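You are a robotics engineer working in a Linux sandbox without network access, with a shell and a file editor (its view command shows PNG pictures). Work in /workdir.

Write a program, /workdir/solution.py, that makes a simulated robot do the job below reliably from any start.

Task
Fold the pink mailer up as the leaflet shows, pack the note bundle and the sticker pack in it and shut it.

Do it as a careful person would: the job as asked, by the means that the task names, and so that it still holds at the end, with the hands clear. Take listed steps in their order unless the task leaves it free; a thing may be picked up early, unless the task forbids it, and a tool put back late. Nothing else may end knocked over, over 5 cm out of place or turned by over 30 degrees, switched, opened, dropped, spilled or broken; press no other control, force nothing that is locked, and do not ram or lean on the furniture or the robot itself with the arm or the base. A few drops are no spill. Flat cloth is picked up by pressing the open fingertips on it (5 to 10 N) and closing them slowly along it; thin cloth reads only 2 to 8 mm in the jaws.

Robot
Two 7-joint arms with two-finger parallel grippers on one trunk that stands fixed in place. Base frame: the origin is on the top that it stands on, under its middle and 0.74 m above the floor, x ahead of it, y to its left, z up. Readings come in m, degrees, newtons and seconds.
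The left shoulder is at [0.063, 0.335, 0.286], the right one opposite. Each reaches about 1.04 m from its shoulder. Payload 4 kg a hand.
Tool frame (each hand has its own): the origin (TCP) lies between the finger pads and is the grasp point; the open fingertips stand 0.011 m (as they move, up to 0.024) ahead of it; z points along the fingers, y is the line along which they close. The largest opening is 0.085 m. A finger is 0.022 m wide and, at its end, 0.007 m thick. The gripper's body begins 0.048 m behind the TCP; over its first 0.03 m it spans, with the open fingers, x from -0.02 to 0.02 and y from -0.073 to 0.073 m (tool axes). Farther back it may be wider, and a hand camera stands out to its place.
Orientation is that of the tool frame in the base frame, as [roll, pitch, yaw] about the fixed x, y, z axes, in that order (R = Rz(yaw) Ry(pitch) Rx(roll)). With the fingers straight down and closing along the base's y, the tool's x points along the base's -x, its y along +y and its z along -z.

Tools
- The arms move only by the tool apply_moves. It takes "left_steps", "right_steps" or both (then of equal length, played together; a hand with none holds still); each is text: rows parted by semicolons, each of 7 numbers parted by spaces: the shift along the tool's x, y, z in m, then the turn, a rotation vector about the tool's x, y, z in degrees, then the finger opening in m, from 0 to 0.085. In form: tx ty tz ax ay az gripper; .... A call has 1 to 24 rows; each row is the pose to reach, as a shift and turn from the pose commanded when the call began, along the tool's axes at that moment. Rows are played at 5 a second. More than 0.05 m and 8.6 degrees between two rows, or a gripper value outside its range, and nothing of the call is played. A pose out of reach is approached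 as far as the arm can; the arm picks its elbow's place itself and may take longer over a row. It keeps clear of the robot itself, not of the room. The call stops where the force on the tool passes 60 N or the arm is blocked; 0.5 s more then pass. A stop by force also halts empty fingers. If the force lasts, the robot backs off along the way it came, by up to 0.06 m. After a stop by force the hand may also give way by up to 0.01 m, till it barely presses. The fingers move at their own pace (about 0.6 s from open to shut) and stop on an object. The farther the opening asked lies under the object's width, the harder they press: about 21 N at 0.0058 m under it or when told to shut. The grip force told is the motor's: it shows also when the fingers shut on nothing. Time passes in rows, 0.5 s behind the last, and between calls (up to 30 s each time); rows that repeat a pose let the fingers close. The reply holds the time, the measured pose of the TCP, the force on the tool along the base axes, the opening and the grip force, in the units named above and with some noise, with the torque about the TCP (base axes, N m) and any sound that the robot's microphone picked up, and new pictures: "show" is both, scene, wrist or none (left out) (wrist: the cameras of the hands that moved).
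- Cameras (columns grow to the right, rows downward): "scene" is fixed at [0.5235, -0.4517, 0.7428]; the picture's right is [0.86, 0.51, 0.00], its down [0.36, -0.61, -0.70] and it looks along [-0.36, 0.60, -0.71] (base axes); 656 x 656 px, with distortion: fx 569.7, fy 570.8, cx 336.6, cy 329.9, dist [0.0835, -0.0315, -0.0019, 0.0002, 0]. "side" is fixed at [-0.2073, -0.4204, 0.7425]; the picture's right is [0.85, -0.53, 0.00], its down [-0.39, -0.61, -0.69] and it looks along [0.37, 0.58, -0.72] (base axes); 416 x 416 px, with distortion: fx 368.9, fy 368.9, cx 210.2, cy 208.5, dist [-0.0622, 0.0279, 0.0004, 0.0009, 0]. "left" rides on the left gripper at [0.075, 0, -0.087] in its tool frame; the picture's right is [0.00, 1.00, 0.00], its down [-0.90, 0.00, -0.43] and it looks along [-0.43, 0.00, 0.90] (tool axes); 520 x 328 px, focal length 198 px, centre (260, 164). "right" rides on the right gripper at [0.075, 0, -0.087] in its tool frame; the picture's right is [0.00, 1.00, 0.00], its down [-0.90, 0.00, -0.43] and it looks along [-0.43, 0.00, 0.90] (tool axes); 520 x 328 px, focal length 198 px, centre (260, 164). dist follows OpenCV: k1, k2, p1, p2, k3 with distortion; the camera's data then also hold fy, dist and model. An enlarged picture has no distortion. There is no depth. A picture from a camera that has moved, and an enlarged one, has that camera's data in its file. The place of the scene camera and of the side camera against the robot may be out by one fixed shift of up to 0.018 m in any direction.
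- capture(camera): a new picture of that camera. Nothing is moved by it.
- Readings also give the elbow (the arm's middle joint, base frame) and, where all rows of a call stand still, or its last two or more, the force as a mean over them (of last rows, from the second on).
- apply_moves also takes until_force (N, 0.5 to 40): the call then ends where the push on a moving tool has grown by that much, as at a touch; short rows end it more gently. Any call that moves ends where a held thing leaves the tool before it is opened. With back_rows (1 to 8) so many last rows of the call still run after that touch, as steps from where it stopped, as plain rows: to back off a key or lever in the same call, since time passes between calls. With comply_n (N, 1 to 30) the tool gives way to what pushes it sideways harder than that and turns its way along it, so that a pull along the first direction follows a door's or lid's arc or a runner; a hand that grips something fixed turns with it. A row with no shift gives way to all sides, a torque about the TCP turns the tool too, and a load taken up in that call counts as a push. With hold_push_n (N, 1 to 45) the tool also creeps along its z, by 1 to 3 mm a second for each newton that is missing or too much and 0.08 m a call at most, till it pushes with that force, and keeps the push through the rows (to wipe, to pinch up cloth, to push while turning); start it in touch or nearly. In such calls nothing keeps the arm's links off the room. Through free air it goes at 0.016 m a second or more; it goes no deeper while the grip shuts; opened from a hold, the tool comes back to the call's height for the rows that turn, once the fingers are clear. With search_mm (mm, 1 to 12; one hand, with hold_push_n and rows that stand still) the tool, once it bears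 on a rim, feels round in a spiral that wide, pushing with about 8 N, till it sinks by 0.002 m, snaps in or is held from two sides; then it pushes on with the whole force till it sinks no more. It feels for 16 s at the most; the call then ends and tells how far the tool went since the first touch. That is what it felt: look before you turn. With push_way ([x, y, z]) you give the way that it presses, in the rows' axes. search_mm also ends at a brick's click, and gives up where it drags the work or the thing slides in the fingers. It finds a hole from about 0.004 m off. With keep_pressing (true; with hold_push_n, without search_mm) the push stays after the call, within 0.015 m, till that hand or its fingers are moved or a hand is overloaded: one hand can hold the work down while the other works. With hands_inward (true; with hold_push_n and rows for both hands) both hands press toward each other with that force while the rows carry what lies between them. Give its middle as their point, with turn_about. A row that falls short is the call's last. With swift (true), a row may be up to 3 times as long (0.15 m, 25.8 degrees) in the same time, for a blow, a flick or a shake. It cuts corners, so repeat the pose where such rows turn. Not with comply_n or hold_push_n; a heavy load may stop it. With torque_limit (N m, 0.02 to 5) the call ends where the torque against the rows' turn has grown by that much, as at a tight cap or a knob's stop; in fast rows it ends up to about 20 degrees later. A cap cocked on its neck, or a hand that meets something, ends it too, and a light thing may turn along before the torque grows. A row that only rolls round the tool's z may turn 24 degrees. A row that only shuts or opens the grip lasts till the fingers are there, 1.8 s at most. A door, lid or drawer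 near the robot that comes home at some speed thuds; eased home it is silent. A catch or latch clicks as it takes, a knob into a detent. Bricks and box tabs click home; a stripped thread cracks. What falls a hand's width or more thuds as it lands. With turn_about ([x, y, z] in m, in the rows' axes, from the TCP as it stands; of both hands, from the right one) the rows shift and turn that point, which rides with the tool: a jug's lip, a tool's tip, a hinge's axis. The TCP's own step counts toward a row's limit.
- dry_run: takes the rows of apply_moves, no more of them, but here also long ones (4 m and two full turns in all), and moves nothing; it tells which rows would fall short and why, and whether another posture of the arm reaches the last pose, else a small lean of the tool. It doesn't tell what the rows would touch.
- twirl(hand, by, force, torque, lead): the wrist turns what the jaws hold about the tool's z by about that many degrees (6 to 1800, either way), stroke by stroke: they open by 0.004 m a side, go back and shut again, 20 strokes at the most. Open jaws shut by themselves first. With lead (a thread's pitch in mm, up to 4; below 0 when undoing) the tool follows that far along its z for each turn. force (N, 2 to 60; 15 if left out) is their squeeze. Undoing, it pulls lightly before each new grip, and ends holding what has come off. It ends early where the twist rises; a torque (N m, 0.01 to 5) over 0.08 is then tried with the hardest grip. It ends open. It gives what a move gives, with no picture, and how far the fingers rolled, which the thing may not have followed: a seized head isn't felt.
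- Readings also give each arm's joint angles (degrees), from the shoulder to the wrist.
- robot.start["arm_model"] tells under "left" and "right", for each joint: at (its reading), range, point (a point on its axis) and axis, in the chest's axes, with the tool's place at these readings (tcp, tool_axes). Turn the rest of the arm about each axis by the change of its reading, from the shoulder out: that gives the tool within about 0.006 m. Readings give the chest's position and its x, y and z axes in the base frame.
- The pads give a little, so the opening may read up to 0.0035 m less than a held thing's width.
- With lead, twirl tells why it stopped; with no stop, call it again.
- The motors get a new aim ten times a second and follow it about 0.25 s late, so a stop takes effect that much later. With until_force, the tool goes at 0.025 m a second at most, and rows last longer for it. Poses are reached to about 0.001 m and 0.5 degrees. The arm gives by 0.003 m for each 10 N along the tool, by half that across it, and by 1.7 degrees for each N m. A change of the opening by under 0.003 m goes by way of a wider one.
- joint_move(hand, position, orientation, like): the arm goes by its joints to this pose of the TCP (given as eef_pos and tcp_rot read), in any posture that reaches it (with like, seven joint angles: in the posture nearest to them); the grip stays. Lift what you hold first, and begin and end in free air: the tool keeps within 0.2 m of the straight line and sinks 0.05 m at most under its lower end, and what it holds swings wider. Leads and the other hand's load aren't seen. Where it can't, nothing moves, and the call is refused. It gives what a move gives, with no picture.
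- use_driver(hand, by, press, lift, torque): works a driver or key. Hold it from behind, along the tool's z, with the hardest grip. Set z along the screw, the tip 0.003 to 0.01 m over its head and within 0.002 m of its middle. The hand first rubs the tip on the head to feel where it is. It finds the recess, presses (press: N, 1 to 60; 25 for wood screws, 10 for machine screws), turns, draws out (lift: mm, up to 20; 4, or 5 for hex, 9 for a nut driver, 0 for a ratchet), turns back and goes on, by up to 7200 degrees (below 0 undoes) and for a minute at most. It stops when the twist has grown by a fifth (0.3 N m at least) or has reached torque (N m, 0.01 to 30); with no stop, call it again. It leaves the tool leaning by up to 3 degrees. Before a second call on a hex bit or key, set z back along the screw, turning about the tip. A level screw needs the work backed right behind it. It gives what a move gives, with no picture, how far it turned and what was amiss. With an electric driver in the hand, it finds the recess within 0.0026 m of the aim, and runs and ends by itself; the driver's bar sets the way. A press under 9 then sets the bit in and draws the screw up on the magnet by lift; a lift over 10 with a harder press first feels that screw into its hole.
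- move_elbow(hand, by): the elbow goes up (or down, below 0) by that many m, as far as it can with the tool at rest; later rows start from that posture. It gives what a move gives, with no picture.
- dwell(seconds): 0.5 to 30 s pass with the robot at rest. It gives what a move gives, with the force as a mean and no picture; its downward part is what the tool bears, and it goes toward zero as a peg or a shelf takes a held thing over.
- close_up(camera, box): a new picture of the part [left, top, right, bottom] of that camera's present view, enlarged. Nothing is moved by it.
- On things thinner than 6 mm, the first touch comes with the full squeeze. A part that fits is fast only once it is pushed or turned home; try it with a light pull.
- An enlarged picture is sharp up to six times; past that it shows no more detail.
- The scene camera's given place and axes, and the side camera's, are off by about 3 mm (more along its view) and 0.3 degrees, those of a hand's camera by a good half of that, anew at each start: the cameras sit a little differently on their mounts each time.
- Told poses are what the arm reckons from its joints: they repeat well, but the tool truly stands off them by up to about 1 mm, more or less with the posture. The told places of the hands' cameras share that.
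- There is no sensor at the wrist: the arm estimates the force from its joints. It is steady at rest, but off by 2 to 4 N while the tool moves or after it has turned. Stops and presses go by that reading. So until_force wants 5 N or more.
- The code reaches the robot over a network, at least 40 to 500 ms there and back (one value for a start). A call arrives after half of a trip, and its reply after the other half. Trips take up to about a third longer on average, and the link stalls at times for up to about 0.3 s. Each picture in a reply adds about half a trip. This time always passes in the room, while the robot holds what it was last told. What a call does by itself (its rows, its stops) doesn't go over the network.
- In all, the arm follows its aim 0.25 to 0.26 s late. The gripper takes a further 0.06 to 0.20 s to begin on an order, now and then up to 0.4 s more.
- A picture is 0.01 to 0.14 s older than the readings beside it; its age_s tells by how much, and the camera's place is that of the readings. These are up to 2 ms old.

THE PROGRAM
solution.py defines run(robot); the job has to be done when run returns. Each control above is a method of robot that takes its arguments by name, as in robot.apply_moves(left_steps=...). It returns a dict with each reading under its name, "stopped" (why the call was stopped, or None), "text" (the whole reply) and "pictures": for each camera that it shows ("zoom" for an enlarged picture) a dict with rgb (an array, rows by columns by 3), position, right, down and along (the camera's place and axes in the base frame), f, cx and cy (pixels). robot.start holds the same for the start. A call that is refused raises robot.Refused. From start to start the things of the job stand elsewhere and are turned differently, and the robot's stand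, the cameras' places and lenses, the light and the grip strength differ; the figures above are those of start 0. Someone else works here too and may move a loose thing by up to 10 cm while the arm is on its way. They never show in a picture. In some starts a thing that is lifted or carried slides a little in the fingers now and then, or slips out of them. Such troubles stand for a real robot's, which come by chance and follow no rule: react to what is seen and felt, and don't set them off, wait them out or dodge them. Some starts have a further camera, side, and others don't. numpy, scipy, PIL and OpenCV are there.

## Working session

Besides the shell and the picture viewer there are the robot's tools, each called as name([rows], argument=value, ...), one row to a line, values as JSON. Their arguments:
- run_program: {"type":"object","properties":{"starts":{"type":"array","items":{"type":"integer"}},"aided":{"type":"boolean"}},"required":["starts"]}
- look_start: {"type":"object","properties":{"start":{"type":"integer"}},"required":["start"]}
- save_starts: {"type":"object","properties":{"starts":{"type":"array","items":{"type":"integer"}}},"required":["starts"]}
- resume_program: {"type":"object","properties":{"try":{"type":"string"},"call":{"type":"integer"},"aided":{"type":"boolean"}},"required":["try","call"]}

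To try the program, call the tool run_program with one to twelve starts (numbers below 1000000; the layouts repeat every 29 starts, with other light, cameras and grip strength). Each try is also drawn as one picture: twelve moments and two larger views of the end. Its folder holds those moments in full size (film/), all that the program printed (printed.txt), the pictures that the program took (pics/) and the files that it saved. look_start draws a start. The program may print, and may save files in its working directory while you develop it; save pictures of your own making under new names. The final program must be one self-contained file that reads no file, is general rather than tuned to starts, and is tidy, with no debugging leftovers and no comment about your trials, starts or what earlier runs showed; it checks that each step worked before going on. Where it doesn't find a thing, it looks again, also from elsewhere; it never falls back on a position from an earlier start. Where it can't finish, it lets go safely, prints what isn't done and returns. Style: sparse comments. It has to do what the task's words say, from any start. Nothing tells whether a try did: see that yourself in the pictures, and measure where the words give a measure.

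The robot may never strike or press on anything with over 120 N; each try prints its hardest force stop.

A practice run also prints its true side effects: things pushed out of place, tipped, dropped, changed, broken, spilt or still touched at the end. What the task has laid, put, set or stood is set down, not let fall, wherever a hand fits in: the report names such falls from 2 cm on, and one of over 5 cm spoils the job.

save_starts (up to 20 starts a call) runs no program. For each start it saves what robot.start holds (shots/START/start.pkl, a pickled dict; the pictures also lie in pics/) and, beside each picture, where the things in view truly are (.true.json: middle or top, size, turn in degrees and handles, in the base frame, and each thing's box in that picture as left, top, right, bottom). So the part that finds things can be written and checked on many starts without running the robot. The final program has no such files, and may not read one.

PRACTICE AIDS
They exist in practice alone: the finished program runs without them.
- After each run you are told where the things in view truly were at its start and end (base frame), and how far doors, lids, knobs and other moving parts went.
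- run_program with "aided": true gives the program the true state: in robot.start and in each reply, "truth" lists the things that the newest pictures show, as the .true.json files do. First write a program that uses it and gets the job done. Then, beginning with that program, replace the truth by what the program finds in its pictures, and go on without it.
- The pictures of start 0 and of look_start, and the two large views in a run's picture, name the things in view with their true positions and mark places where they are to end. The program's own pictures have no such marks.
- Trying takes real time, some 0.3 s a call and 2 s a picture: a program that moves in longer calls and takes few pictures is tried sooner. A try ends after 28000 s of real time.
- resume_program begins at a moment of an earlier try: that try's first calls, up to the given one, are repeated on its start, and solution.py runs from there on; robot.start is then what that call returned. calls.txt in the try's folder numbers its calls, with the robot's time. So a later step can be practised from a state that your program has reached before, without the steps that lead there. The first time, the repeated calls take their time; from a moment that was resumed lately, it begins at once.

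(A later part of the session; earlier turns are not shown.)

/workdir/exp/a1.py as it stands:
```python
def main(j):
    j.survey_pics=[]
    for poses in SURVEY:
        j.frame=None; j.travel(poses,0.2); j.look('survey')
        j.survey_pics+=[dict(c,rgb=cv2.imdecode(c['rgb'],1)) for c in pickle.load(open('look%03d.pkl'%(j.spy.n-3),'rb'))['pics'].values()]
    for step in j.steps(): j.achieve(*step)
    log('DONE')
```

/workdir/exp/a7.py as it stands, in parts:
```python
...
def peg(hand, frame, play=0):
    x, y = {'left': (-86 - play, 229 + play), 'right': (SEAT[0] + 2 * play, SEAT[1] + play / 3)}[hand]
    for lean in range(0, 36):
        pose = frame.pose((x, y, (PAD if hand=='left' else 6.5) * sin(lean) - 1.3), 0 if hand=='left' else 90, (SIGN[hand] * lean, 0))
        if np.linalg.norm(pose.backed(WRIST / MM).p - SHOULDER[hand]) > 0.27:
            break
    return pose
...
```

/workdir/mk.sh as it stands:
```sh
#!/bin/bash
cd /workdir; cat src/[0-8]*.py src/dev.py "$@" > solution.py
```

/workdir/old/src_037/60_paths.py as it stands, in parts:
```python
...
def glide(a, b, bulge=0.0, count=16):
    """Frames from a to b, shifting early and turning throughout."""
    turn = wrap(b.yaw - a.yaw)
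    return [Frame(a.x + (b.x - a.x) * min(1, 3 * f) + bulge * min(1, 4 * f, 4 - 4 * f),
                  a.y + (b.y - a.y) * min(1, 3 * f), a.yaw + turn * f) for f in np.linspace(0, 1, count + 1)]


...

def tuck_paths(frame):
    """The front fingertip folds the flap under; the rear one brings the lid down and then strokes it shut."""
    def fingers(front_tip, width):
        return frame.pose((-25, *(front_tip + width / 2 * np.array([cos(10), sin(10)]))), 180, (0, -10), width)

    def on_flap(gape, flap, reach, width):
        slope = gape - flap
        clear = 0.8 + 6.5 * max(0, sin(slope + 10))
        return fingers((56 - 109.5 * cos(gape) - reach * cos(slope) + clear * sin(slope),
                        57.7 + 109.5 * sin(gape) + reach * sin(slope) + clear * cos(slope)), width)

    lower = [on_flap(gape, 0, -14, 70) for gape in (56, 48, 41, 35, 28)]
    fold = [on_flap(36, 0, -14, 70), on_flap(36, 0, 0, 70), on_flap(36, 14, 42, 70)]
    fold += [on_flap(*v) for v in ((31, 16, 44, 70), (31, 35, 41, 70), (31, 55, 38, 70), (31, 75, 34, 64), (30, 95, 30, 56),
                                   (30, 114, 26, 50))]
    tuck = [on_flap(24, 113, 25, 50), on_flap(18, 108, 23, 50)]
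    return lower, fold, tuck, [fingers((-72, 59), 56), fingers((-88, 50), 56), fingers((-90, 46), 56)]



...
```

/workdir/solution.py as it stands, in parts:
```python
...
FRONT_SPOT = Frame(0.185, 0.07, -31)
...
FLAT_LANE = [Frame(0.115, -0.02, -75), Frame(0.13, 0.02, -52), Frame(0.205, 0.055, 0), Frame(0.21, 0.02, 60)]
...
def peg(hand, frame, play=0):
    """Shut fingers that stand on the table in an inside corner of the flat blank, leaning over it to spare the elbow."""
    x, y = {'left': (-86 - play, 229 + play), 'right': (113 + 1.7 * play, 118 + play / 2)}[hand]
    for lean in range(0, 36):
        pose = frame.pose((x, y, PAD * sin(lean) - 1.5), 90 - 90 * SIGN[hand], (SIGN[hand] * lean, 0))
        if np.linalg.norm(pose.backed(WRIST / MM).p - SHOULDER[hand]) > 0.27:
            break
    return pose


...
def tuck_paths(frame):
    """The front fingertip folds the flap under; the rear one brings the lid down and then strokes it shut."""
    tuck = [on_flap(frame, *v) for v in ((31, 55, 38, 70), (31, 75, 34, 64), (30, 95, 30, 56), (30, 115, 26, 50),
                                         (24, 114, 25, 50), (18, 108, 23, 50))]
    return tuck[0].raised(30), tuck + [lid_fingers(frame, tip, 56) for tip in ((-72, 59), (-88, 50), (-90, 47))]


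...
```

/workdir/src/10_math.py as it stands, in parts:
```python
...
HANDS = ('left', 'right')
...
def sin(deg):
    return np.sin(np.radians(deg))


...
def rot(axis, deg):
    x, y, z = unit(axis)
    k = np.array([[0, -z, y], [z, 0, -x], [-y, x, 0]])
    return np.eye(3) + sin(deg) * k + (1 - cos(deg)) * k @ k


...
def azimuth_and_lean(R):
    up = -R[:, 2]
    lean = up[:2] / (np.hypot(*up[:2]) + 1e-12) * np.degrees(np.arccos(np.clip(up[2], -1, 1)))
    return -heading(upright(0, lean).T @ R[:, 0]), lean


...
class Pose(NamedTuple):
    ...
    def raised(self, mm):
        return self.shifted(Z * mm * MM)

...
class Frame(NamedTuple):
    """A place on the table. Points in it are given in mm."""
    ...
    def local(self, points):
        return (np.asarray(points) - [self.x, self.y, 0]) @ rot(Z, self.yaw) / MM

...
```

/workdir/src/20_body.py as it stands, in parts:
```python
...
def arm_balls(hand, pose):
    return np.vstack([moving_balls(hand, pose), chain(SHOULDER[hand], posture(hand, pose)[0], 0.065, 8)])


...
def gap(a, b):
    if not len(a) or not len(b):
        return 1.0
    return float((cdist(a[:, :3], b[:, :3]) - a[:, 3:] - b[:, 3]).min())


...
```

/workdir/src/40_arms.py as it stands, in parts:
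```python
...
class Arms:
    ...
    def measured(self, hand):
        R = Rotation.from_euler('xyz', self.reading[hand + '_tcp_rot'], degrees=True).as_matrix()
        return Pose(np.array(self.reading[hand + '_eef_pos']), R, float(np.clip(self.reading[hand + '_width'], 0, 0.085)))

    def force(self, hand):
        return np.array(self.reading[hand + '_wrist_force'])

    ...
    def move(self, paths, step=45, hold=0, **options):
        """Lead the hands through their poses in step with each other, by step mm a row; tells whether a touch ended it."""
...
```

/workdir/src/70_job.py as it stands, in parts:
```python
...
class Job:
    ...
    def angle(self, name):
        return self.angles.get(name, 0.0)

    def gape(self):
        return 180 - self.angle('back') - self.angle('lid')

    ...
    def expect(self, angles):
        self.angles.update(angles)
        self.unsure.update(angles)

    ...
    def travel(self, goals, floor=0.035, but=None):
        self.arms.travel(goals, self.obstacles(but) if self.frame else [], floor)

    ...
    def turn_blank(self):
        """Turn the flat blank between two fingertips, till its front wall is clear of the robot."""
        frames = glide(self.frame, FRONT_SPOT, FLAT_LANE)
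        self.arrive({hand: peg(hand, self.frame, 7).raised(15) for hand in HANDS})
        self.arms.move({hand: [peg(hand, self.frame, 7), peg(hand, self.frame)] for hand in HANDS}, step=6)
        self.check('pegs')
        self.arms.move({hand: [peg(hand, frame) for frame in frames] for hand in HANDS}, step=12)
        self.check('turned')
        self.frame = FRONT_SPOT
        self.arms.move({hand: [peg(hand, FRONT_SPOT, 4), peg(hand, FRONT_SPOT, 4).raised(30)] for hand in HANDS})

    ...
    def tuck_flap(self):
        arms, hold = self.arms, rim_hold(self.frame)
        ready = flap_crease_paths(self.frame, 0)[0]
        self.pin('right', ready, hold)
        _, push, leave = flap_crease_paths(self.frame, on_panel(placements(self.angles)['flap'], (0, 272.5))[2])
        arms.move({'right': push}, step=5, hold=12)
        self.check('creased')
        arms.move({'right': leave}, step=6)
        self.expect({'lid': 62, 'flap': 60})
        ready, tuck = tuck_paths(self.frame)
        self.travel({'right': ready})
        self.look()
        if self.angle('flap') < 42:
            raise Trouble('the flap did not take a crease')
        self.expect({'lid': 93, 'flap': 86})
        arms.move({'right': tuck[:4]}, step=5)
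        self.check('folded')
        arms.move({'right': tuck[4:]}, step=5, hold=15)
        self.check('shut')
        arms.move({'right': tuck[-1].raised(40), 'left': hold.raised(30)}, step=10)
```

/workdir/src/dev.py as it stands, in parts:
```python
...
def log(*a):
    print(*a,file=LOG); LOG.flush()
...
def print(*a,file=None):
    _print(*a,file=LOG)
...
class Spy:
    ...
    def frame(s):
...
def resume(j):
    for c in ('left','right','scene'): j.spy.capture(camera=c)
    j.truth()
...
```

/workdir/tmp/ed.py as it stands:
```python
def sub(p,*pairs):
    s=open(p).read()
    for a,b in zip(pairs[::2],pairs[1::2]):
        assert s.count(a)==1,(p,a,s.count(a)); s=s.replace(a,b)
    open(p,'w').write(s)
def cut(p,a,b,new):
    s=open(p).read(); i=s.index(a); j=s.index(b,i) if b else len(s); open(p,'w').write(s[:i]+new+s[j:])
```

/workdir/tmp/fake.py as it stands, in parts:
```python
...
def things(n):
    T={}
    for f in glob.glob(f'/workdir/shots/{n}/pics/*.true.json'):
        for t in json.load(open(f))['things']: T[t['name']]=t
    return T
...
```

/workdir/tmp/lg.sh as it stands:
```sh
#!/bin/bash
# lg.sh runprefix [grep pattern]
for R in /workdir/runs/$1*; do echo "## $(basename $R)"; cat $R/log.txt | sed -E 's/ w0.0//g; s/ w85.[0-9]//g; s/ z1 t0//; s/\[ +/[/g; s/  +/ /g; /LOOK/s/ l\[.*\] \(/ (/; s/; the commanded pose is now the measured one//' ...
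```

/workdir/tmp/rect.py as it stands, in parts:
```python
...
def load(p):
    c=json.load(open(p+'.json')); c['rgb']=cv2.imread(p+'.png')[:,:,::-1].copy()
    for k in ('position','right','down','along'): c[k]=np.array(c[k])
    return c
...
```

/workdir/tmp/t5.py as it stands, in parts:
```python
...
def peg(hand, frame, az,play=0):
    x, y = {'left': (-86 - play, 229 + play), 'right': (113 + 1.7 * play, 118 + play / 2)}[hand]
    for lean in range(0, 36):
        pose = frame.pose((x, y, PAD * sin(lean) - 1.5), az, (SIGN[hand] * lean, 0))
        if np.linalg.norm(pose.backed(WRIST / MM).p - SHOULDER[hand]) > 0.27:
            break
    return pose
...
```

View /workdir/tmp/m.png

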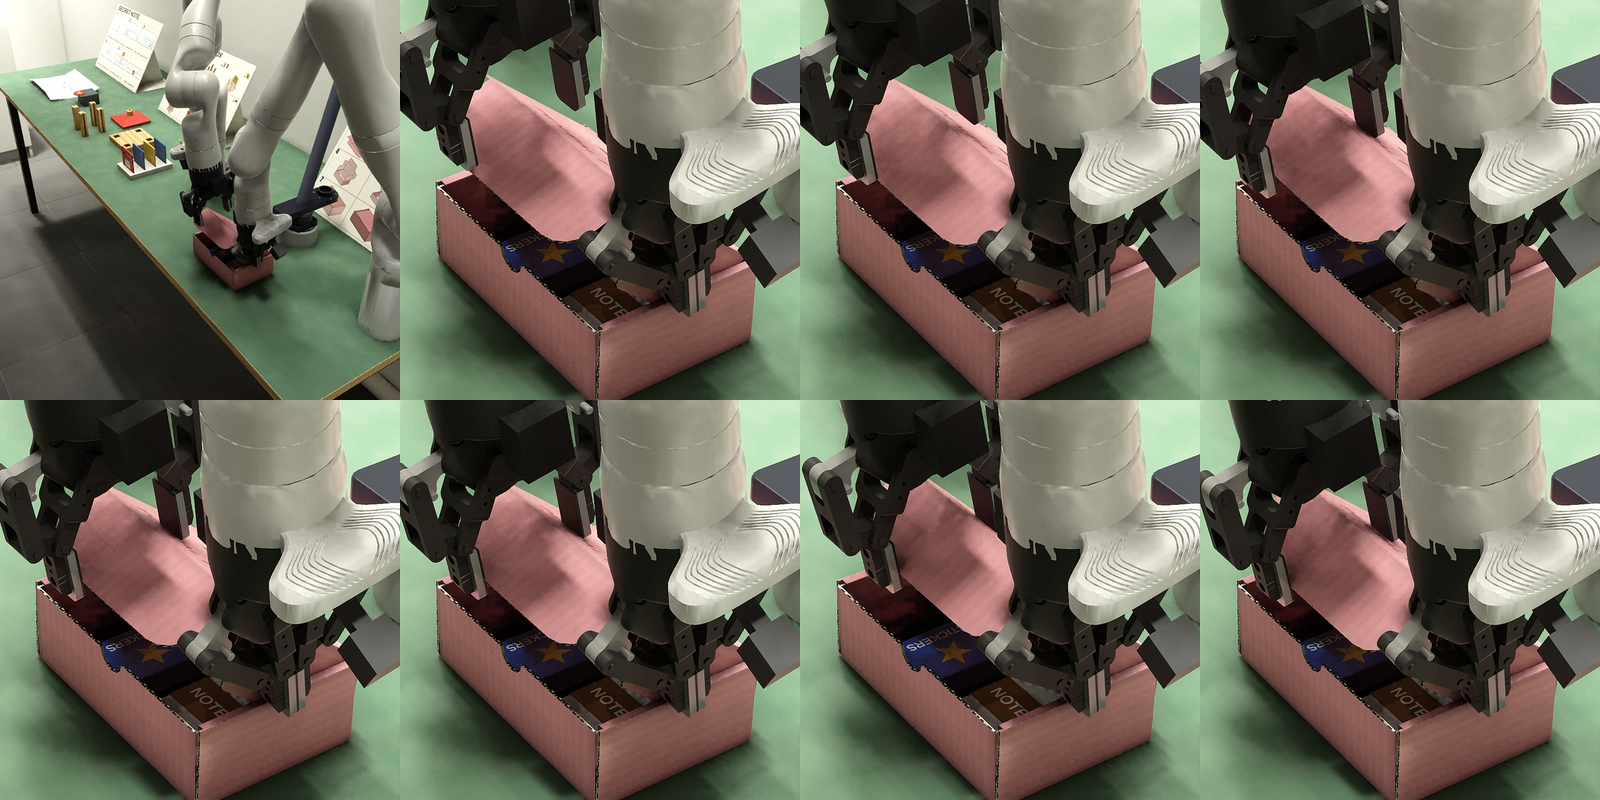

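```bash
cd /workdir && python3 - <<'EOF'
exec(open('tmp/ed.py').read())
sub('src/60_paths.py','def tuck_paths(frame):','def tuck_paths(frame, gape, flap):',
'''((31, 55, 38, 70), (31, 75, 34, 64), (30, 95, 30, 56), (30, 115, 26, 50),
                                         (24, 114, 25, 50), (18, 108, 23, 50))]''','''((gape, flap, 34, 70), (gape / 2 + 15, 78, 33, 64), (31, 96, 30, 56),
                                         (30, 115, 26, 50), (24, 114, 25, 50), (18, 108, 23, 50))]''',
'for lean in range(0, 36):','for lean in range(14, 36):','PAD * sin(lean) - 1.5), 90','PAD * sin(lean) - 2.8), 90')
sub('src/70_job.py','''        ready, tuck = tuck_paths(self.frame)
        self.travel({'right': ready})
''','''        self.travel({'right': tuck_paths(self.frame, 42, 60)[0]})
''','''        self.expect({'lid': 93, 'flap': 86})
        arms.move({'right': tuck[:4]}, step=5)''','''        ready, tuck = tuck_paths(self.frame, self.gape(), self.angle('flap'))
        self.expect({'lid': 93, 'flap': 86})
        arms.move({'right': [ready, *tuck[:4]]}, step=5)''',"{'lid': 62, 'flap': 60}","{'lid': 53, 'flap': 60}")
EOF
cat exp/a7.py; cat tmp/t4.py | head -40
```

```text
N0=39
def peg(hand, frame, play=0):
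    x, y = {'left': (-86 - play, 229 + play), 'right': (SEAT[0] + 2 * play, SEAT[1] + play / 3)}[hand]
    for lean in range(0, 36):
        pose = frame.pose((x, y, (PAD if hand=='left' else 6.5) * sin(lean) - 1.3), 0 if hand=='left' else 90, (SIGN[hand] * lean, 0))
        if np.linalg.norm(pose.backed(WRIST / MM).p - SHOULDER[hand]) > 0.27:
            break
    return pose
SEAT=[120,122]
def main(j):
    resume(j); arms=j.arms
    def L(f):
        g=j.spy.frame(); log(np.round(f,3),*[(g.local(arms.measured(h).tip).round(1),np.round(azimuth_and_lean(rot(Z,-g.yaw)@arms.aim[h].R)[1]),np.round(arms.force(h)@rot(Z,g.yaw))) for h in HANDS])
    j.travel({'right':peg('right',j.frame,10).raised(15)})
    for p in (10,3,-2,-5):
        arms.move({'right':peg('right',j.frame,p)},step=6); L(p)
    j.truth(); SEAT[:]=j.frame.local(arms.measured('right').tip)[:2]+(2,0)
    frames = glide(j.frame, FRONT_SPOT, FLAT_LANE)
    arms.move({'left': [peg('left', j.frame, 7).raised(15),peg('left', j.frame, 7), peg('left', j.frame)]}, step=6)
    for k in range(0,len(frames),3):
        arms.move({hand: [peg(hand, f) for f in frames[k:k+3]] for hand in HANDS}, step=12); L(frames[k:k+3][-1])
exec(open('/workdir/tmp/fake.py').read())
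for n in (3,13):
    T=things(n); f=Frame(*T['pink mailer']['centre'][:2],T['pink mailer']['yaw']); fr=glide(f,FRONT_SPOT,FLAT_LANE)
    for h in HANDS: print(n,h,det(h,[peg(h,q) for q in fr]),[int(np.hypot(*azimuth_and_lean(peg(h,q).R)[1])) for q in fr[::2]])
for q in back_wall_paths(BACK_SPOT)[1:]: print(det('left',q))
for q in side_wall_paths(WORK_SPOT,1)[1:]: print(det('left',q))
```

```bash
cd /workdir && python3 - <<'EOF'
exec(open('tmp/ed.py').read())
sub('src/60_paths.py',"    x, y = {'left': (-86 - play, 229 + play), 'right': (113 + 1.7 * play, 118 + play / 2)}[hand]\n    for lean in range(14, 36):","    x, y, least = {'left': (-86 - play, 229 + play, 4), 'right': (112 + 1.7 * play, 118 + play / 2, 12)}[hand]\n    for lean in range(least, 36):")
EOF
./mk.sh exp/a1.py; cat > tmp/t4.py <<'EOF'
exec(open('/workdir/tmp/fake.py').read())
for n in (3,8,11,13,16):
    T=things(n); f=Frame(*T['pink mailer']['centre'][:2],T['pink mailer']['yaw']); fr=glide(f,FRONT_SPOT,FLAT_LANE)
    print(n,np.round(f,3),[int(1e3*gap(*[arm_balls(h,peg(h,q)) for h in HANDS])) for q in fr[::2]],*[[int(np.hypot(*azimuth_and_lean(peg(h,q).R)[1])+.5) for q in fr[::2]] for h in HANDS])
EOF
python3 tmp/t4.py; cat log.txt 2>/dev/null
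cat > exp/a7.py <<'EOF'
N0=39
def main(j):
    resume(j); arms=j.arms
    def L(f):
        g=j.spy.frame(); log(np.round(f,3),np.round(g,3),*[(g.local(arms.measured(h).tip).round(1).tolist(),np.round(arms.force(h)@rot(Z,g.yaw)).tolist()) for h in HANDS])
    arms.move({h:peg(h,j.frame,7).raised(15) for h in HANDS}); L(0)
    for p in (7,0):
        arms.move({h:peg(h,j.frame,p) for h in HANDS},step=4); L(p)
    frames = glide(j.frame, FRONT_SPOT, FLAT_LANE)
    for k in range(0,len(frames),3):
        arms.move({hand: [peg(hand, f) for f in frames[k:k+3]] for hand in HANDS}, step=6); L(frames[k:k+3][-1])
EOF
./mk.sh exp/a7.py
```

```text
3 [ 1.33e-01 -2.60e-02 -8.10e+01] [17, 17, 17, 10, 3, -3, -6] [4, 4, 4, 9, 13, 16, 19] [12, 12, 12, 12, 12, 12, 12]
8 [ 1.33e-01 -3.00e-03 -9.90e+01] [17, 17, 17, 17, 17, 17, 10, 3, -3, -6] [4, 4, 4, 4, 4, 4, 9, 13, 16, 19] [12, 12, 12, 12, 12, 12, 12, 12, 12, 12]
11 [ 1.32e-01 -3.30e-02 -8.80e+01] [17, 17, 17, 17, 17, 17, 10, 3, -3, -6] [4, 4, 4, 4, 4, 4, 9, 13, 16, 19] [12, 12, 12, 12, 12, 12, 12, 12, 12, 12]
13 [   0.131   -0.135 -101.   ] [1, 14, 17, 17, 17, 17, 10, 3, -3, -6] [4, 4, 4, 4, 4, 4, 9, 13, 16, 19] [23, 14, 12, 12, 12, 12, 12, 12, 12, 12]
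16 [   0.128   -0.114 -101.   ] [7, 17, 17, 17, 17, 17, 10, 3, -3, -6] [4, 4, 4, 4, 4, 4, 9, 13, 16, 19] [20, 12, 12, 12, 12, 12, 12, 12, 12, 12]
```

resume_program(try="047_start42", call=39, aided=true)

```text
start 42: the program ran to its end; ended at 112 s after 13 calls; force stops 0; side effects: wj mailer right dust is still touched; picture: runs/055_start42/film.png
truly, at the start (base frame, m): pink mailer middle [0.131, -0.135, 0.001], turned -101.0 degrees; note bundle middle [0.171, 0.278, 0.009], turned -125.0 degrees; pink mailer inside top [0.134, -0.136, 0.002], turned -101.0 degrees; sticker pack middle [0.217, -0.363, 0.009], turned 57.0 degrees; leaflet middle [0.515, -0.098, 0.133], turned -90.0 degrees; pink mailer left lid wing middle [0.316, -0.071, 0.001], turned to 0.0 degrees (shut 90.0, open 0.0); pink mailer tuck flap middle [0.374, -0.183, 0.001], turned to -0.0 degrees (shut 90.0, open 0.0); pink mailer lid middle [0.295, -0.168, 0.001], turned to -0.0 degrees (shut 90.0, open 0.0); pink mailer right lid wing middle [0.278, -0.265, 0.001], turned to 0.0 degrees (shut 90.0, open 0.0); pink mailer left back ear middle [0.233, -0.045, 0.001], turned to 0.0 degrees (shut 90.0, open 0.0)
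truly, at the end (base frame, m): pink mailer middle [0.185, 0.068, 0.001], turned -31.0 degrees; note bundle middle [0.319, 0.401, 0.009], turned -60.0 degrees; pink mailer inside top [0.187, 0.072, 0.002], turned -31.0 degrees; sticker pack middle [0.217, -0.363, 0.009], turned 57.0 degrees; pink mailer right back ear middle [0.32, 0.083, 0.001], turned to 0.1 degrees (shut 90.0, open 0.0); pink mailer right lid wing middle [0.358, 0.161, 0.001], turned to -0.0 degrees (shut 90.0, open 0.0); pink mailer left lid wing middle [0.189, 0.264, 0.001], turned to 0.1 degrees (shut 90.0, open 0.0); pink mailer tuck flap middle [0.314, 0.28, 0.001], turned to -0.0 degrees (shut 90.0, open 0.0); pink mailer lid middle [0.272, 0.211, 0.001], turned to 0.0 degrees (shut 90.0, open 0.0); pink mailer back wall middle [0.229, 0.14, 0.001], turned to -0.0 degrees (shut 90.0, open 0.0); pink mailer right outer wall middle [0.282, 0.008, 0.001], turned to -0.0 degrees (shut 90.0, open 0.0); pink mailer right wall top middle [0.309, -0.008, 0.001], turned to -0.0 degrees (shut 90.0, open 0.0); pink mailer right inner wall middle [0.335, -0.023, 0.001], turned to -0.0 degrees (shut 90.0, open 0.0); plywood wall middle [0.192, 0.445, 0.044], turned -90.0 degrees; pink mailer left back ear middle [0.136, 0.195, 0.001], turned to 0.0 degrees (shut 90.0, open 0.0); flag middle [0.278, 0.452, 0.03], turned -160.0 degrees
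truly, parts that move: pink mailer left lid wing turns from 90 (shut) to 0 (open) degrees: 0 at the start, 0 to 0.1 on the way, 0.1 at the end; pink mailer tuck flap turns from 90 (shut) to 0 (open) degrees: -0 at the start, -0 to 0.1 on the way, -0 at the end; pink mailer lid turns from 90 (shut) to 0 (open) degrees: -0 at the start, -0 to -0 on the way, 0 at the end; pink mailer right lid wing turns from 90 (shut) to 0 (open) degrees: 0 at the start, 0 to 0 on the way, -0 at the end; pink mailer left back ear turns from 90 (shut) to 0 (open) degrees: 0 at the start, 0 to 0 on the way, 0 at the end; pink mailer right back ear turns from 90 (shut) to 0 (open) degrees: 0 at the start, 0 to 0.1 on the way, 0.1 at the end; pink mailer back wall turns from 90 (shut) to 0 (open) degrees: -0 at the start, -0 to -0 on the way, -0 at the end; pink mailer right outer wall turns from 90 (shut) to 0 (open) degrees: -0 at the start, -0 to -0 on the way, -0 at the end
```

```bash
cd /workdir && W=200 tmp/lg.sh 055
```

```text
## 055_start42
0 [0.131 -0.135 -101.15 ] ([-92.8, 236.5, 13.7], [4.0, -1.0, 1.0]) ([123.9, 121.7, 16.2], [-1.0, 1.0, -0.0])
7 [0.131 -0.135 -101.15 ] ([-92.3, 236.6, 0.6], [3.0, -2.0, 7.0]) ([123.5, 121.6, 4.2], [-2.0, 2.0, 11.0])
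0 [0.131 -0.135 -101.15 ] ([-86.4, 232.7, 0.4], [-0.0, 1.0, 7.0]) ([114.9, 118.3, 4.1], [5.0, 3.0, 8.0])
[0.125 -0.097 -92.433] [0.127 -0.105 -93.478] ([-94.8, 226.4, 0.5], [7.0, -2.0, 6.0]) ([105.9, 116.8, 2.3], [7.0, 0.0, 9.0])
[0.118 -0.039 -79.358] [0.117 -0.053 -77.01 ] ([-85.9, 237.4, 0.4], [7.0, -3.0, 7.0]) ([105.4, 116.5, 2.1], [4.0, 0.0, 7.0])
[0.12 -0.007 -67.333] [0.122 -0.017 -65.736] ([-85.4, 235.2, 0.3], [7.0, -3.0, 10.0]) ([105.9, 116.5, 2.1], [4.0, -1.0, 5.0])
[0.128 0.013 -55.833] [0.132 0.004 -54.232] ([-85.4, 235.0, 0.7], [6.0, -5.0, 9.0]) ([106.2, 116.4, 2.0], [2.0, -2.0, 6.0])
[0.148 0.037 -45. ] [0.153 0.03 -43.83 ] ([-84.8, 232.5, 2.0], [3.0, -8.0, 13.0]) ([107.2, 117.2, 2.1], [2.0, -4.0, 6.0])
[0.176 0.062 -34.5 ] [0.178 0.06 -34.678] ([-84.4, 229.2, 2.7], [5.0, -9.0, 12.0]) ([110.4, 119.0, 2.0], [3.0, -2.0, 6.0])
[0.185 0.07 -31. ] [0.185 0.068 -31.42 ] ([-84.9, 230.5, 3.2], [1.0, -8.0, 12.0]) ([111.1, 119.7, 2.0], [2.0, -2.0, 6.0])
```

```bash
cd /workdir && python3 - <<'EOF'
exec(open('tmp/ed.py').read())
sub('src/60_paths.py',"118 + play / 2, 12)","118 + play / 2, 11)","PAD * sin(lean) - 2.8), 90","PAD * sin(lean) - 2.4), 90")
sub('src/70_job.py',"for frame in frames] for hand in HANDS}, step=12)","for frame in frames] for hand in HANDS}, step=6)","peg(hand, self.frame)] for hand in HANDS}, step=6)","peg(hand, self.frame)] for hand in HANDS}, step=4)")
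EOF
./mk.sh exp/a1.py
```

```text
(no output)
```

run_program(starts=[42,32,56,57], aided=true)

```text
start 42: the program ran to its end; ended at 93 s after 45 calls; force stops 0; side effects: none; picture: runs/056_start42/film.png
truly, at the start (base frame, m): pink mailer middle [0.131, -0.135, 0.001], turned -101.0 degrees; note bundle middle [0.171, 0.278, 0.009], turned -125.0 degrees; pink mailer inside top [0.134, -0.136, 0.002], turned -101.0 degrees; sticker pack middle [0.217, -0.363, 0.009], turned 57.0 degrees; leaflet middle [0.515, -0.098, 0.133], turned -90.0 degrees; pink mailer left lid wing middle [0.316, -0.071, 0.001], turned to 0.0 degrees (shut 90.0, open 0.0); pink mailer tuck flap middle [0.374, -0.183, 0.001], turned to -0.0 degrees (shut 90.0, open 0.0); pink mailer lid middle [0.295, -0.168, 0.001], turned to -0.0 degrees (shut 90.0, open 0.0); pink mailer right lid wing middle [0.278, -0.265, 0.001], turned to 0.0 degrees (shut 90.0, open 0.0); pink mailer left back ear middle [0.233, -0.045, 0.001], turned to 0.0 degrees (shut 90.0, open 0.0)
truly, at the end (base frame, m): pink mailer middle [0.131, -0.135, 0.001], turned -101.0 degrees; note bundle middle [0.148, 0.29, 0.009], turned -120.0 degrees; pink mailer inside top [0.134, -0.136, 0.002], turned -101.0 degrees; sticker pack middle [0.217, -0.363, 0.009], turned 57.0 degrees; pink mailer lid middle [0.295, -0.168, 0.001], turned to -0.0 degrees (shut 90.0, open 0.0); pink mailer back wall middle [0.213, -0.151, 0.001], turned to -0.0 degrees (shut 90.0, open 0.0); pink mailer left lid wing middle [0.316, -0.071, 0.001], turned to 0.0 degrees (shut 90.0, open 0.0); pink mailer tuck flap middle [0.374, -0.183, 0.001], turned to -0.0 degrees (shut 90.0, open 0.0); pink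 mailer right lid wing middle [0.278, -0.265, 0.001], turned to 0.0 degrees (shut 90.0, open 0.0); pink mailer left back ear middle [0.233, -0.045, 0.001], turned to 0.0 degrees (shut 90.0, open 0.0); pink mailer right back ear middle [0.191, -0.257, 0.001], turned to 0.0 degrees (shut 90.0, open 0.0); leaflet middle [0.515, -0.098, 0.133], turned -90.0 degrees; pink mailer left inner wall middle [0.165, 0.037, 0.001], turned to 0.0 degrees (shut 90.0, open 0.0); pink mailer left outer wall middle [0.153, -0.023, 0.001], turned to -0.0 degrees (shut 90.0, open 0.0); pink mailer left wall top middle [0.159, 0.007, 0.001], turned to 0.0 degrees (shut 90.0, open 0.0); pink mailer right outer wall middle [0.108, -0.247, 0.001], turned to -0.0 degrees (shut 90.0, open 0.0)
truly, parts that move: pink mailer left lid wing turns from 90 (shut) to 0 (open) degrees: 0 at the start, 0 to 0 on the way, 0 at the end; pink mailer tuck flap turns from 90 (shut) to 0 (open) degrees: -0 at the start, -0 to -0 on the way, -0 at the end; pink mailer lid turns from 90 (shut) to 0 (open) degrees: -0 at the start, -0 to -0 on the way, -0 at the end; pink mailer right lid wing turns from 90 (shut) to 0 (open) degrees: 0 at the start, 0 to 0 on the way, 0 at the end; pink mailer left back ear turns from 90 (shut) to 0 (open) degrees: 0 at the start, 0 to 0 on the way, 0 at the end; pink mailer back wall turns from 90 (shut) to 0 (open) degrees: -0 at the start, -0 to -0 on the way, -0 at the end; pink mailer right back ear turns from 90 (shut) to 0 (open) degrees: 0 at the start, 0 to 0 on the way, 0 at the end; pink mailer right outer wall turns from 90 (shut) to 0 (open) degrees: -0 at the start, -0 to -0 on the way, -0 at the end

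start 32: the program ran to its end; ended at 521 s after 281 calls; force stops 0; side effects: none; picture: runs/056_start32/film.png
truly, at the start (base frame, m): pink mailer middle [0.133, -0.026, 0.001], turned -81.0 degrees; note bundle middle [0.23, 0.253, 0.009], turned -2.0 degrees; pink mailer inside top [0.137, -0.025, 0.002], turned -81.0 degrees; sticker pack middle [0.27, -0.215, 0.009], turned 0.0 degrees; leaflet middle [0.52, -0.096, 0.133], turned -91.0 degrees; pink mailer right lid wing middle [0.316, -0.098, 0.001], turned to 0.0 degrees (shut 90.0, open 0.0); pink mailer left lid wing middle [0.286, 0.097, 0.001], turned to 0.0 degrees (shut 90.0, open 0.0); pink mailer tuck flap middle [0.378, 0.011, 0.001], turned to -0.0 degrees (shut 90.0, open 0.0); pink mailer lid middle [0.299, -0.001, 0.001], turned to -0.0 degrees (shut 90.0, open 0.0); pink mailer right back ear middle [0.231, -0.12, 0.001], turned to 0.0 degrees (shut 90.0, open 0.0); pink mailer left back ear middle [0.199, 0.094, 0.001], turned to 0.0 degrees (shut 90.0, open 0.0); pink mailer back wall middle [0.217, -0.013, 0.001], turned to -0.0 degrees (shut 90.0, open 0.0); pink mailer right inner wall middle [0.159, -0.199, 0.001], turned to 0.0 degrees (shut 90.0, open 0.0); pink mailer right wall top middle [0.155, -0.169, 0.001], turned to 0.0 degrees (shut 90.0, open 0.0); pink mailer right outer wall middle [0.15, -0.139, 0.001], turned to -0.0 degrees (shut 90.0, open 0.0); pink mailer left wall top middle [0.112, 0.118, 0.001], turned to 0.0 degrees (shut 90.0, open 0.0)
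truly, at the end (base frame, m): pink mailer middle [0.204, -0.001, 0.001], turned 90.0 degrees; note bundle middle [0.213, 0.035, 0.011], turned -2.0 degrees; pink mailer inside top [0.2, -0.001, 0.002], turned 90.0 degrees; sticker pack middle [0.211, -0.034, 0.011], turned 1.0 degrees; pink mailer left wall top middle [0.204, -0.085, 0.058], turned to 86.5 degrees (shut 90.0, open 0.0); pink mailer right wall top middle [0.203, 0.083, 0.058], turned to 89.7 degrees (shut 90.0, open 0.0); pink mailer right front ear middle [0.236, 0.083, 0.029], turned to 89.5 degrees (shut 90.0, open 0.0); pink mailer left front ear middle [0.237, -0.084, 0.029], turned to 89.5 degrees (shut 90.0, open 0.0); pink mailer left lid wing middle [0.206, -0.079, 0.036], turned to 88.7 degrees (shut 90.0, open 0.0); pink mailer right lid wing middle [0.205, 0.078, 0.036], turned to 87.7 degrees (shut 90.0, open 0.0); pink mailer left outer wall middle [0.204, -0.087, 0.03], turned to 89.5 degrees (shut 90.0, open 0.0); pink mailer right outer wall middle [0.203, 0.085, 0.03], turned to 89.6 degrees (shut 90.0, open 0.0); pink mailer left inner wall middle [0.204, -0.082, 0.03], turned to 92.9 degrees (shut 90.0, open 0.0); pink mailer right inner wall middle [0.203, 0.081, 0.03], turned to 90.7 degrees (shut 90.0, open 0.0); pink mailer left back ear middle [0.173, -0.085, 0.027], turned to 89.5 degrees (shut 90.0, open 0.0); pink mailer right back ear middle [0.172, 0.083, 0.027], turned to 89.5 degrees (shut 90.0, open 0.0)
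truly, parts that move: pink mailer right lid wing turns from 90 (shut) to 0 (open) degrees: 0 at the start, -0.1 to 92.5 on the way, 87.7 at the end; pink mailer left lid wing turns from 90 (shut) to 0 (open) degrees: 0 at the start, -0.2 to 91.7 on the way, 88.7 at the end; pink mailer tuck flap turns from 90 (shut) to 0 (open) degrees: -0 at the start, -0 to 113.2 on the way, 89.7 at the end; pink mailer lid turns from 90 (shut) to 0 (open) degrees: -0 at the start, -49.9 to 89.8 on the way, 89.8 at the end; pink mailer right back ear turns from 90 (shut) to 0 (open) degrees: 0 at the start, -23.4 to 155.3 on the way, 89.5 at the end; pink mailer left back ear turns from 90 (shut) to 0 (open) degrees: 0 at the start, -23.4 to 154.7 on the way, 89.5 at the end; pink mailer back wall turns from 90 (shut) to 0 (open) degrees: -0 at the start, -0 to 147.4 on the way, 91.1 at the end; pink mailer right inner wall turns from 90 (shut) to 0 (open) degrees: 0 at the start, 0 to 131 on the way, 90.7 at the end

start 56: the program ran to its end; ended at 594 s after 251 calls; force stops 0; side effects: none; picture: runs/056_start56/film.png
truly, at the start (base frame, m): pink mailer middle [0.166, 0.001, 0.001], turned 59.0 degrees; note bundle middle [0.216, -0.354, 0.009], turned -99.0 degrees; pink mailer inside top [0.163, 0.003, 0.002], turned 59.0 degrees; sticker pack middle [0.144, 0.259, 0.009], turned -35.0 degrees; pink mailer right inner wall middle [0.256, 0.152, 0.001], turned to 0.0 degrees (shut 90.0, open 0.0); pink mailer right front ear middle [0.292, 0.052, 0.001], turned to -0.0 degrees (shut 90.0, open 0.0); pink mailer right wall top middle [0.24, 0.126, 0.001], turned to 0.0 degrees (shut 90.0, open 0.0); pink mailer right outer wall middle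 [0.225, 0.1, 0.001], turned to -0.0 degrees (shut 90.0, open 0.0); pink mailer front wall middle [0.238, -0.042, 0.001], turned to 0.0 degrees (shut 90.0, open 0.0); pink mailer left front ear middle [0.182, -0.134, 0.001], turned to -0.0 degrees (shut 90.0, open 0.0); pink mailer right back ear middle [0.15, 0.136, 0.001], turned to 0.0 degrees (shut 90.0, open 0.0)
truly, at the end (base frame, m): pink mailer middle [0.209, -0.002, 0.001], turned 96.0 degrees; note bundle middle [0.221, -0.035, 0.011], turned -172.0 degrees; pink mailer inside top [0.205, -0.002, 0.002], turned 96.0 degrees; sticker pack middle [0.214, 0.032, 0.011], turned 5.0 degrees; pink mailer left wall top middle [0.218, -0.085, 0.058], turned to 86.6 degrees (shut 90.0, open 0.0); pink mailer right wall top middle [0.2, 0.081, 0.058], turned to 89.6 degrees (shut 90.0, open 0.0); pink mailer left front ear middle [0.251, -0.082, 0.029], turned to 89.5 degrees (shut 90.0, open 0.0); pink mailer left lid wing middle [0.218, -0.079, 0.036], turned to 88.6 degrees (shut 90.0, open 0.0); pink mailer right front ear middle [0.233, 0.085, 0.029], turned to 89.5 degrees (shut 90.0, open 0.0); pink mailer left outer wall middle [0.218, -0.088, 0.03], turned to 89.5 degrees (shut 90.0, open 0.0); pink mailer left inner wall middle [0.218, -0.083, 0.03], turned to 92.9 degrees (shut 90.0, open 0.0); pink mailer right lid wing middle [0.202, 0.076, 0.036], turned to 87.7 degrees (shut 90.0, open 0.0); pink mailer right outer wall middle [0.2, 0.084, 0.03], turned to 89.6 degrees (shut 90.0, open 0.0); pink mailer right inner wall middle [0.2, 0.079, 0.03], turned to 90.9 degrees (shut 90.0, open 0.0); pink mailer left back ear middle [0.187, -0.088, 0.028], turned to 89.5 degrees (shut 90.0, open 0.0); pink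 mailer lid middle [0.209, -0.002, 0.057], turned to 90.3 degrees (shut 90.0, open 0.0)
truly, parts that move: pink mailer right inner wall turns from 90 (shut) to 0 (open) degrees: 0 at the start, 0 to 130.3 on the way, 90.9 at the end; pink mailer right front ear turns from 90 (shut) to 0 (open) degrees: -0 at the start, -27.4 to 156.8 on the way, 89.5 at the end; pink mailer right wall top turns from 90 (shut) to 0 (open) degrees: 0 at the start, 0 to 89.9 on the way, 89.6 at the end; pink mailer right outer wall turns from 90 (shut) to 0 (open) degrees: -0 at the start, -0.2 to 90.5 on the way, 89.6 at the end; pink mailer front wall turns from 90 (shut) to 0 (open) degrees: 0 at the start, 0 to 148.8 on the way, 86.9 at the end; pink mailer left front ear turns from 90 (shut) to 0 (open) degrees: -0 at the start, -27.4 to 154.7 on the way, 89.5 at the end; pink mailer right back ear turns from 90 (shut) to 0 (open) degrees: 0 at the start, -22 to 154.8 on the way, 89.5 at the end; pink mailer left outer wall turns from 90 (shut) to 0 (open) degrees: -0 at the start, -0.2 to 90.6 on the way, 89.5 at the end

start 57: the program ran to its end; ended at 487 s after 247 calls; force stops 0; side effects: none; picture: runs/056_start57/film.png
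truly, at the start (base frame, m): pink mailer middle [0.212, -0.016, 0.001], turned 84.0 degrees; note bundle middle [0.27, -0.386, 0.009], turned -47.0 degrees; pink mailer inside top [0.208, -0.016, 0.002], turned 84.0 degrees; sticker pack middle [0.202, 0.329, 0.009], turned -153.0 degrees; pink mailer right front ear middle [0.306, 0.082, 0.001], turned to -0.0 degrees (shut 90.0, open 0.0); pink mailer front wall middle [0.296, -0.026, 0.001], turned to 0.0 degrees (shut 90.0, open 0.0); pink mailer right inner wall middle [0.231, 0.158, 0.001], turned to 0.0 degrees (shut 90.0, open 0.0); pink mailer right wall top middle [0.228, 0.128, 0.001], turned to 0.0 degrees (shut 90.0, open 0.0); pink mailer right outer wall middle [0.224, 0.097, 0.001], turned to -0.0 degrees (shut 90.0, open 0.0); pink mailer left front ear middle [0.283, -0.133, 0.001], turned to -0.0 degrees (shut 90.0, open 0.0); pink mailer left inner wall middle [0.193, -0.191, 0.001], turned to 0.0 degrees (shut 90.0, open 0.0); pink mailer left wall top middle [0.196, -0.161, 0.001], turned to 0.0 degrees (shut 90.0, open 0.0); pink mailer left outer wall middle [0.199, -0.13, 0.001], turned to -0.0 degrees (shut 90.0, open 0.0); pink mailer right back ear middle [0.141, 0.1, 0.001], turned to 0.0 degrees (shut 90.0, open 0.0); slotted wall middle [0.222, -0.545, 0.044], turned 90.0 degrees; pink mailer back wall middle [0.128, -0.007, 0.001], turned to -0.0 degrees (shut 90.0, open 0.0)
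truly, at the end (base frame, m): pink mailer middle [0.21, -0.003, 0.001], turned 96.0 degrees; note bundle middle [0.207, 0.03, 0.011], turned -173.0 degrees; pink mailer inside top [0.206, -0.004, 0.002], turned 96.0 degrees; sticker pack middle [0.212, -0.036, 0.011], turned -171.0 degrees; pink mailer left wall top middle [0.22, -0.087, 0.058], turned to 88.6 degrees (shut 90.0, open 0.0); pink mailer right wall top middle [0.201, 0.08, 0.058], turned to 91.7 degrees (shut 90.0, open 0.0); pink mailer left front ear middle [0.252, -0.083, 0.029], turned to 89.5 degrees (shut 90.0, open 0.0); pink mailer left lid wing middle [0.215, -0.081, 0.036], turned to 88.6 degrees (shut 90.0, open 0.0); pink mailer right front ear middle [0.234, 0.083, 0.029], turned to 89.5 degrees (shut 90.0, open 0.0); pink mailer left outer wall middle [0.22, -0.089, 0.03], turned to 89.5 degrees (shut 90.0, open 0.0); pink mailer left inner wall middle [0.219, -0.084, 0.03], turned to 91.0 degrees (shut 90.0, open 0.0); pink mailer right lid wing middle [0.198, 0.074, 0.036], turned to 87.7 degrees (shut 90.0, open 0.0); pink mailer right outer wall middle [0.201, 0.082, 0.03], turned to 89.5 degrees (shut 90.0, open 0.0); pink mailer right inner wall middle [0.201, 0.078, 0.03], turned to 88.8 degrees (shut 90.0, open 0.0); pink mailer left back ear middle [0.187, -0.09, 0.03], turned to 89.5 degrees (shut 90.0, open 0.0); pink mailer lid middle [0.205, -0.004, 0.057], turned to 94.8 degrees (shut 90.0, open 0.0)
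truly, parts that move: pink mailer right front ear turns from 90 (shut) to 0 (open) degrees: -0 at the start, -24.6 to 154.9 on the way, 89.5 at the end; pink mailer front wall turns from 90 (shut) to 0 (open) degrees: 0 at the start, 0 to 147.8 on the way, 87.1 at the end; pink mailer right inner wall turns from 90 (shut) to 0 (open) degrees: 0 at the start, 0 to 130.3 on the way, 88.8 at the end; pink mailer right wall top turns from 90 (shut) to 0 (open) degrees: 0 at the start, -0.2 to 91.9 on the way, 91.7 at the end; pink mailer right outer wall turns from 90 (shut) to 0 (open) degrees: -0 at the start, -0.2 to 90.5 on the way, 89.5 at the end; pink mailer left front ear turns from 90 (shut) to 0 (open) degrees: -0 at the start, -24.6 to 153.4 on the way, 89.5 at the end; pink mailer left inner wall turns from 90 (shut) to 0 (open) degrees: 0 at the start, 0 to 134.5 on the way, 91 at the end; pink mailer left wall top turns from 90 (shut) to 0 (open) degrees: 0 at the start, -0.2 to 90.2 on the way, 88.6 at the end
```

```bash
cd /workdir; W=170 tmp/lg.sh 056 'While|Stuck|DONE|Trace|Error|>>|latch|folded|shut|creased|pressed' | grep -v 'left the tool'
```

```text
## 056_start32
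174 latch t344 l[83 29 16] F[6 -1 29] w6.7 r[-85 14 45] F[-4 -1 3] (224 -1 89.7) back=91 fe-=70 i+=106 r+=74
176 latch t348 l[83 29 16] F[4 -1 26] w6.4 r[-83 14 45] F[-4 -1 3] (223 -2 89.8) back=91 be-=98 fe-=70 i+=106 r+=74
 >> 178 ['heard: click, click']
178 latch t352 l[83 28 15] F[2 0 24] w6.7 r[-85 13 44] F[-5 0 2] (222 -0 89.3) back=91 fe-=70
 >> 204 ['heard: click, click']
204 latch t398 l[48 -3 3] F[6 -1 37] r[-84 30 16] F[-7 -2 29] w6.4 (222 0 88.6) back=91 front=87
255 pressed t483 l[152 -33 123] F[-1 -1 -1] w28.2 r[-24 -3 67] F[-4 0 1] w69.4 (203 -1 90.6) back=91 front=87 w-=89 lid=87 w+=89 flap=11
268 creased t501 l[90 1 57] F[4 3 37] r[-10 -58 62] F[-6 -2 1] (203 -1 90.0) front=87 w-=88 lid=51 w+=89 flap=110
274 folded t511 l[90 0 57] F[3 3 37] r[-25 -17 91] F[-3 -2 1] w50.6 (203 -2 90.3) front=87 w-=88 lid=54 w+=89 flap=113
276 shut t518 l[91 0 57] F[4 2 38] r[-25 -61 52] F[-3 0 1] w56.3 (204 -2 90.4) front=87 w-=89 lid=90 w+=88 flap=90
DONE
## 056_start42
While trying to clear the note bundle out of the way: it is not in the fingers.
While trying to clear the note bundle out of the way: it is not in the fingers.
While trying to clear the note bundle out of the way: it is not in the fingers.
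Traceback (most recent call last):
<run_path>.Stuck: no hand has room to move the note bundle
## 056_start56
 >> 144 ['heard: click, click']
144 latch t362 l[83 29 14] F[-2 0 32] w7.7 r[-84 15 47] F[2 -1 2] (223 -0 90.2) back=91 fe-=71
172 latch t425 l[47 -4 2] F[0 3 37] r[-83 29 16] F[-3 -1 27] w8.0 (222 -0 89.2) back=91 front=87 i-=105 r-=73
 >> 174 ['heard: click, click']
174 latch t429 l[47 -4 2] F[-1 4 36] r[-84 30 16] F[-4 -2 25] w6.8 (222 -0 89.2) back=91 front=87
225 pressed t541 l[149 -42 123] F[1 -1 2] w28.1 r[-23 5 68] F[0 -1 2] w70.4 (209 -1 96.5) back=91 front=87 w-=89 lid=88 w+=89 flap=8
238 creased t566 l[91 -1 57] F[6 2 34] r[-10 -58 62] F[1 -1 1] (209 -2 96.6) front=87 w-=88 lid=51 w+=89 flap=110
244 folded t580 l[91 0 57] F[4 1 36] r[-25 -17 91] F[0 -1 1] w50.3 (209 -2 96.2) front=87 w-=88 lid=55 w+=89 flap=112
246 shut t588 l[91 0 57] F[4 0 36] r[-25 -61 52] F[0 1 1] w56.8 (209 -2 96.2) front=87 w-=89 lid=90 w+=88 flap=89
DONE
## 056_start57
 >> 143 ['heard: click, click']
143 latch t298 l[83 29 15] F[9 -12 32] w7.2 r[-83 13 47] F[0 -2 1] (223 -2 89.2) back=91 fe-=69
 >> 169 ['heard: click, click']
169 latch t348 l[47 -4 3] F[10 -4 35] r[-84 30 16] F[-3 -6 30] w6.5 (222 -1 88.6) back=91 front=87
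221 pressed t446 l[150 -41 123] F[2 -1 2] w28.1 r[-22 6 68] F[0 0 3] w69.6 (210 -3 96.6) back=91 front=87 w-=89 lid=87 w+=89 flap=10
234 creased t465 l[90 0 58] F[0 6 36] r[-9 -58 61] F[0 -1 2] (210 -3 96.6) front=87 w-=88 lid=58 w+=90 flap=104
240 folded t476 l[90 1 58] F[-1 5 35] r[-25 -17 91] F[0 -3 3] w49.9 (210 -3 96.2) front=87 w-=88 lid=62 w+=90 flap=103
242 shut t483 l[90 0 58] F[0 5 35] r[-25 -62 52] F[1 -2 2] w55.9 (210 -3 96.2) front=87 w-=89 lid=95 w+=88 flap=84
DONE
```

```bash
cd /workdir && W=250 tmp/lg.sh 056_start42 | head -24; python3 - <<'EOF'
import pickle,cv2,glob,numpy as np
fs=sorted(glob.glob('runs/056_start42/look*.pkl'))
r=pickle.load(open(fs[2],'rb')); print(r['tag'],r['hands'])
im=[cv2.imdecode(r['pics'][c]['rgb'],1)[:,:,::-1] for c in ('left','right','scene')]
cv2.imwrite('tmp/m.png',np.hstack([np.vstack(im[:2]),cv2.resize(im[2],(656,656))]))
EOF
```

```text
## 056_start42
4 LOOK survey t6 (131 -135 -101.1) 
 items [('n', [0.171, 0.278, 0.009], -125.0, 0), ('s', [0.217, -0.363, 0.009], 57.0, 0)]
8 LOOK survey t11 (131 -135 -101.1) 
== clear the note bundle out of the way
12 LOOK arrive t20 l[-669 12 262] F[2 -2 3] r[-418 -23 68] F[1 0 0] w80.5 (131 -135 -100.9) 
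14 gripped t26 l[-669 12 262] F[2 -2 3] r[-414 -40 14] F[0 1 4] w34.7 (131 -135 -100.9) 
While trying to clear the note bundle out of the way: it is not in the fingers.
19 LOOK inspect t34 (130 -135 -101.1) 
 items [('n', [0.164, 0.284, 0.009], -122.0, 0), ('s', [0.217, -0.363, 0.009], 57.0, 0)]
24 LOOK arrive t46 (131 -135 -100.9) 
26 gripped t52 l[-417 -48 17] F[3 -2 9] w38.3 r[352 208 260] F[2 1 0] (131 -135 -100.9) 
While trying to clear the note bundle out of the way: it is not in the fingers.
32 LOOK inspect t63 (130 -135 -101.1) 
 items [('n', [0.157, 0.287, 0.009], -121.0, 0), ('s', [0.217, -0.363, 0.009], 57.0, 0)]
37 LOOK arrive t74 (131 -135 -100.9) 
39 gripped t80 l[-419 -57 17] F[3 -1 8] w37.6 r[351 209 260] F[1 1 0] (131 -135 -100.9) 
While trying to clear the note bundle out of the way: it is not in the fingers.
45 LOOK inspect t91 (130 -135 -101.1) 
 items [('n', [0.148, 0.29, 0.009], -120.0, 0), ('s', [0.217, -0.363, 0.009], 57.0, 0)]
Traceback (most recent call last):
 File "solution.py", line 1218, in run
 try: main(DevJob(robot))
 ~~~~^^^^^^^^^^^^^^^
arrive/move_item/clear_away {'left': (array([0.27  , 0.5194, 0.2723]), array([[ 0.76604444,  0.64277195, -0.00448747],
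       [ 0.64278761, -0.76602578,  0.00534796],
       [ 0.        , -0.00698126, -0.99997563]]), 0.085), 'right': (array([0.1917, 0.2796, 0.0798]), array([[ 0.53722376,  0.78304632, -0.31341521],
       [ 0.81784501, -0.57446818, -0.03340431],
       [-0.20620419, -0.23837948, -0.94902848]]), 0.0805)}
```

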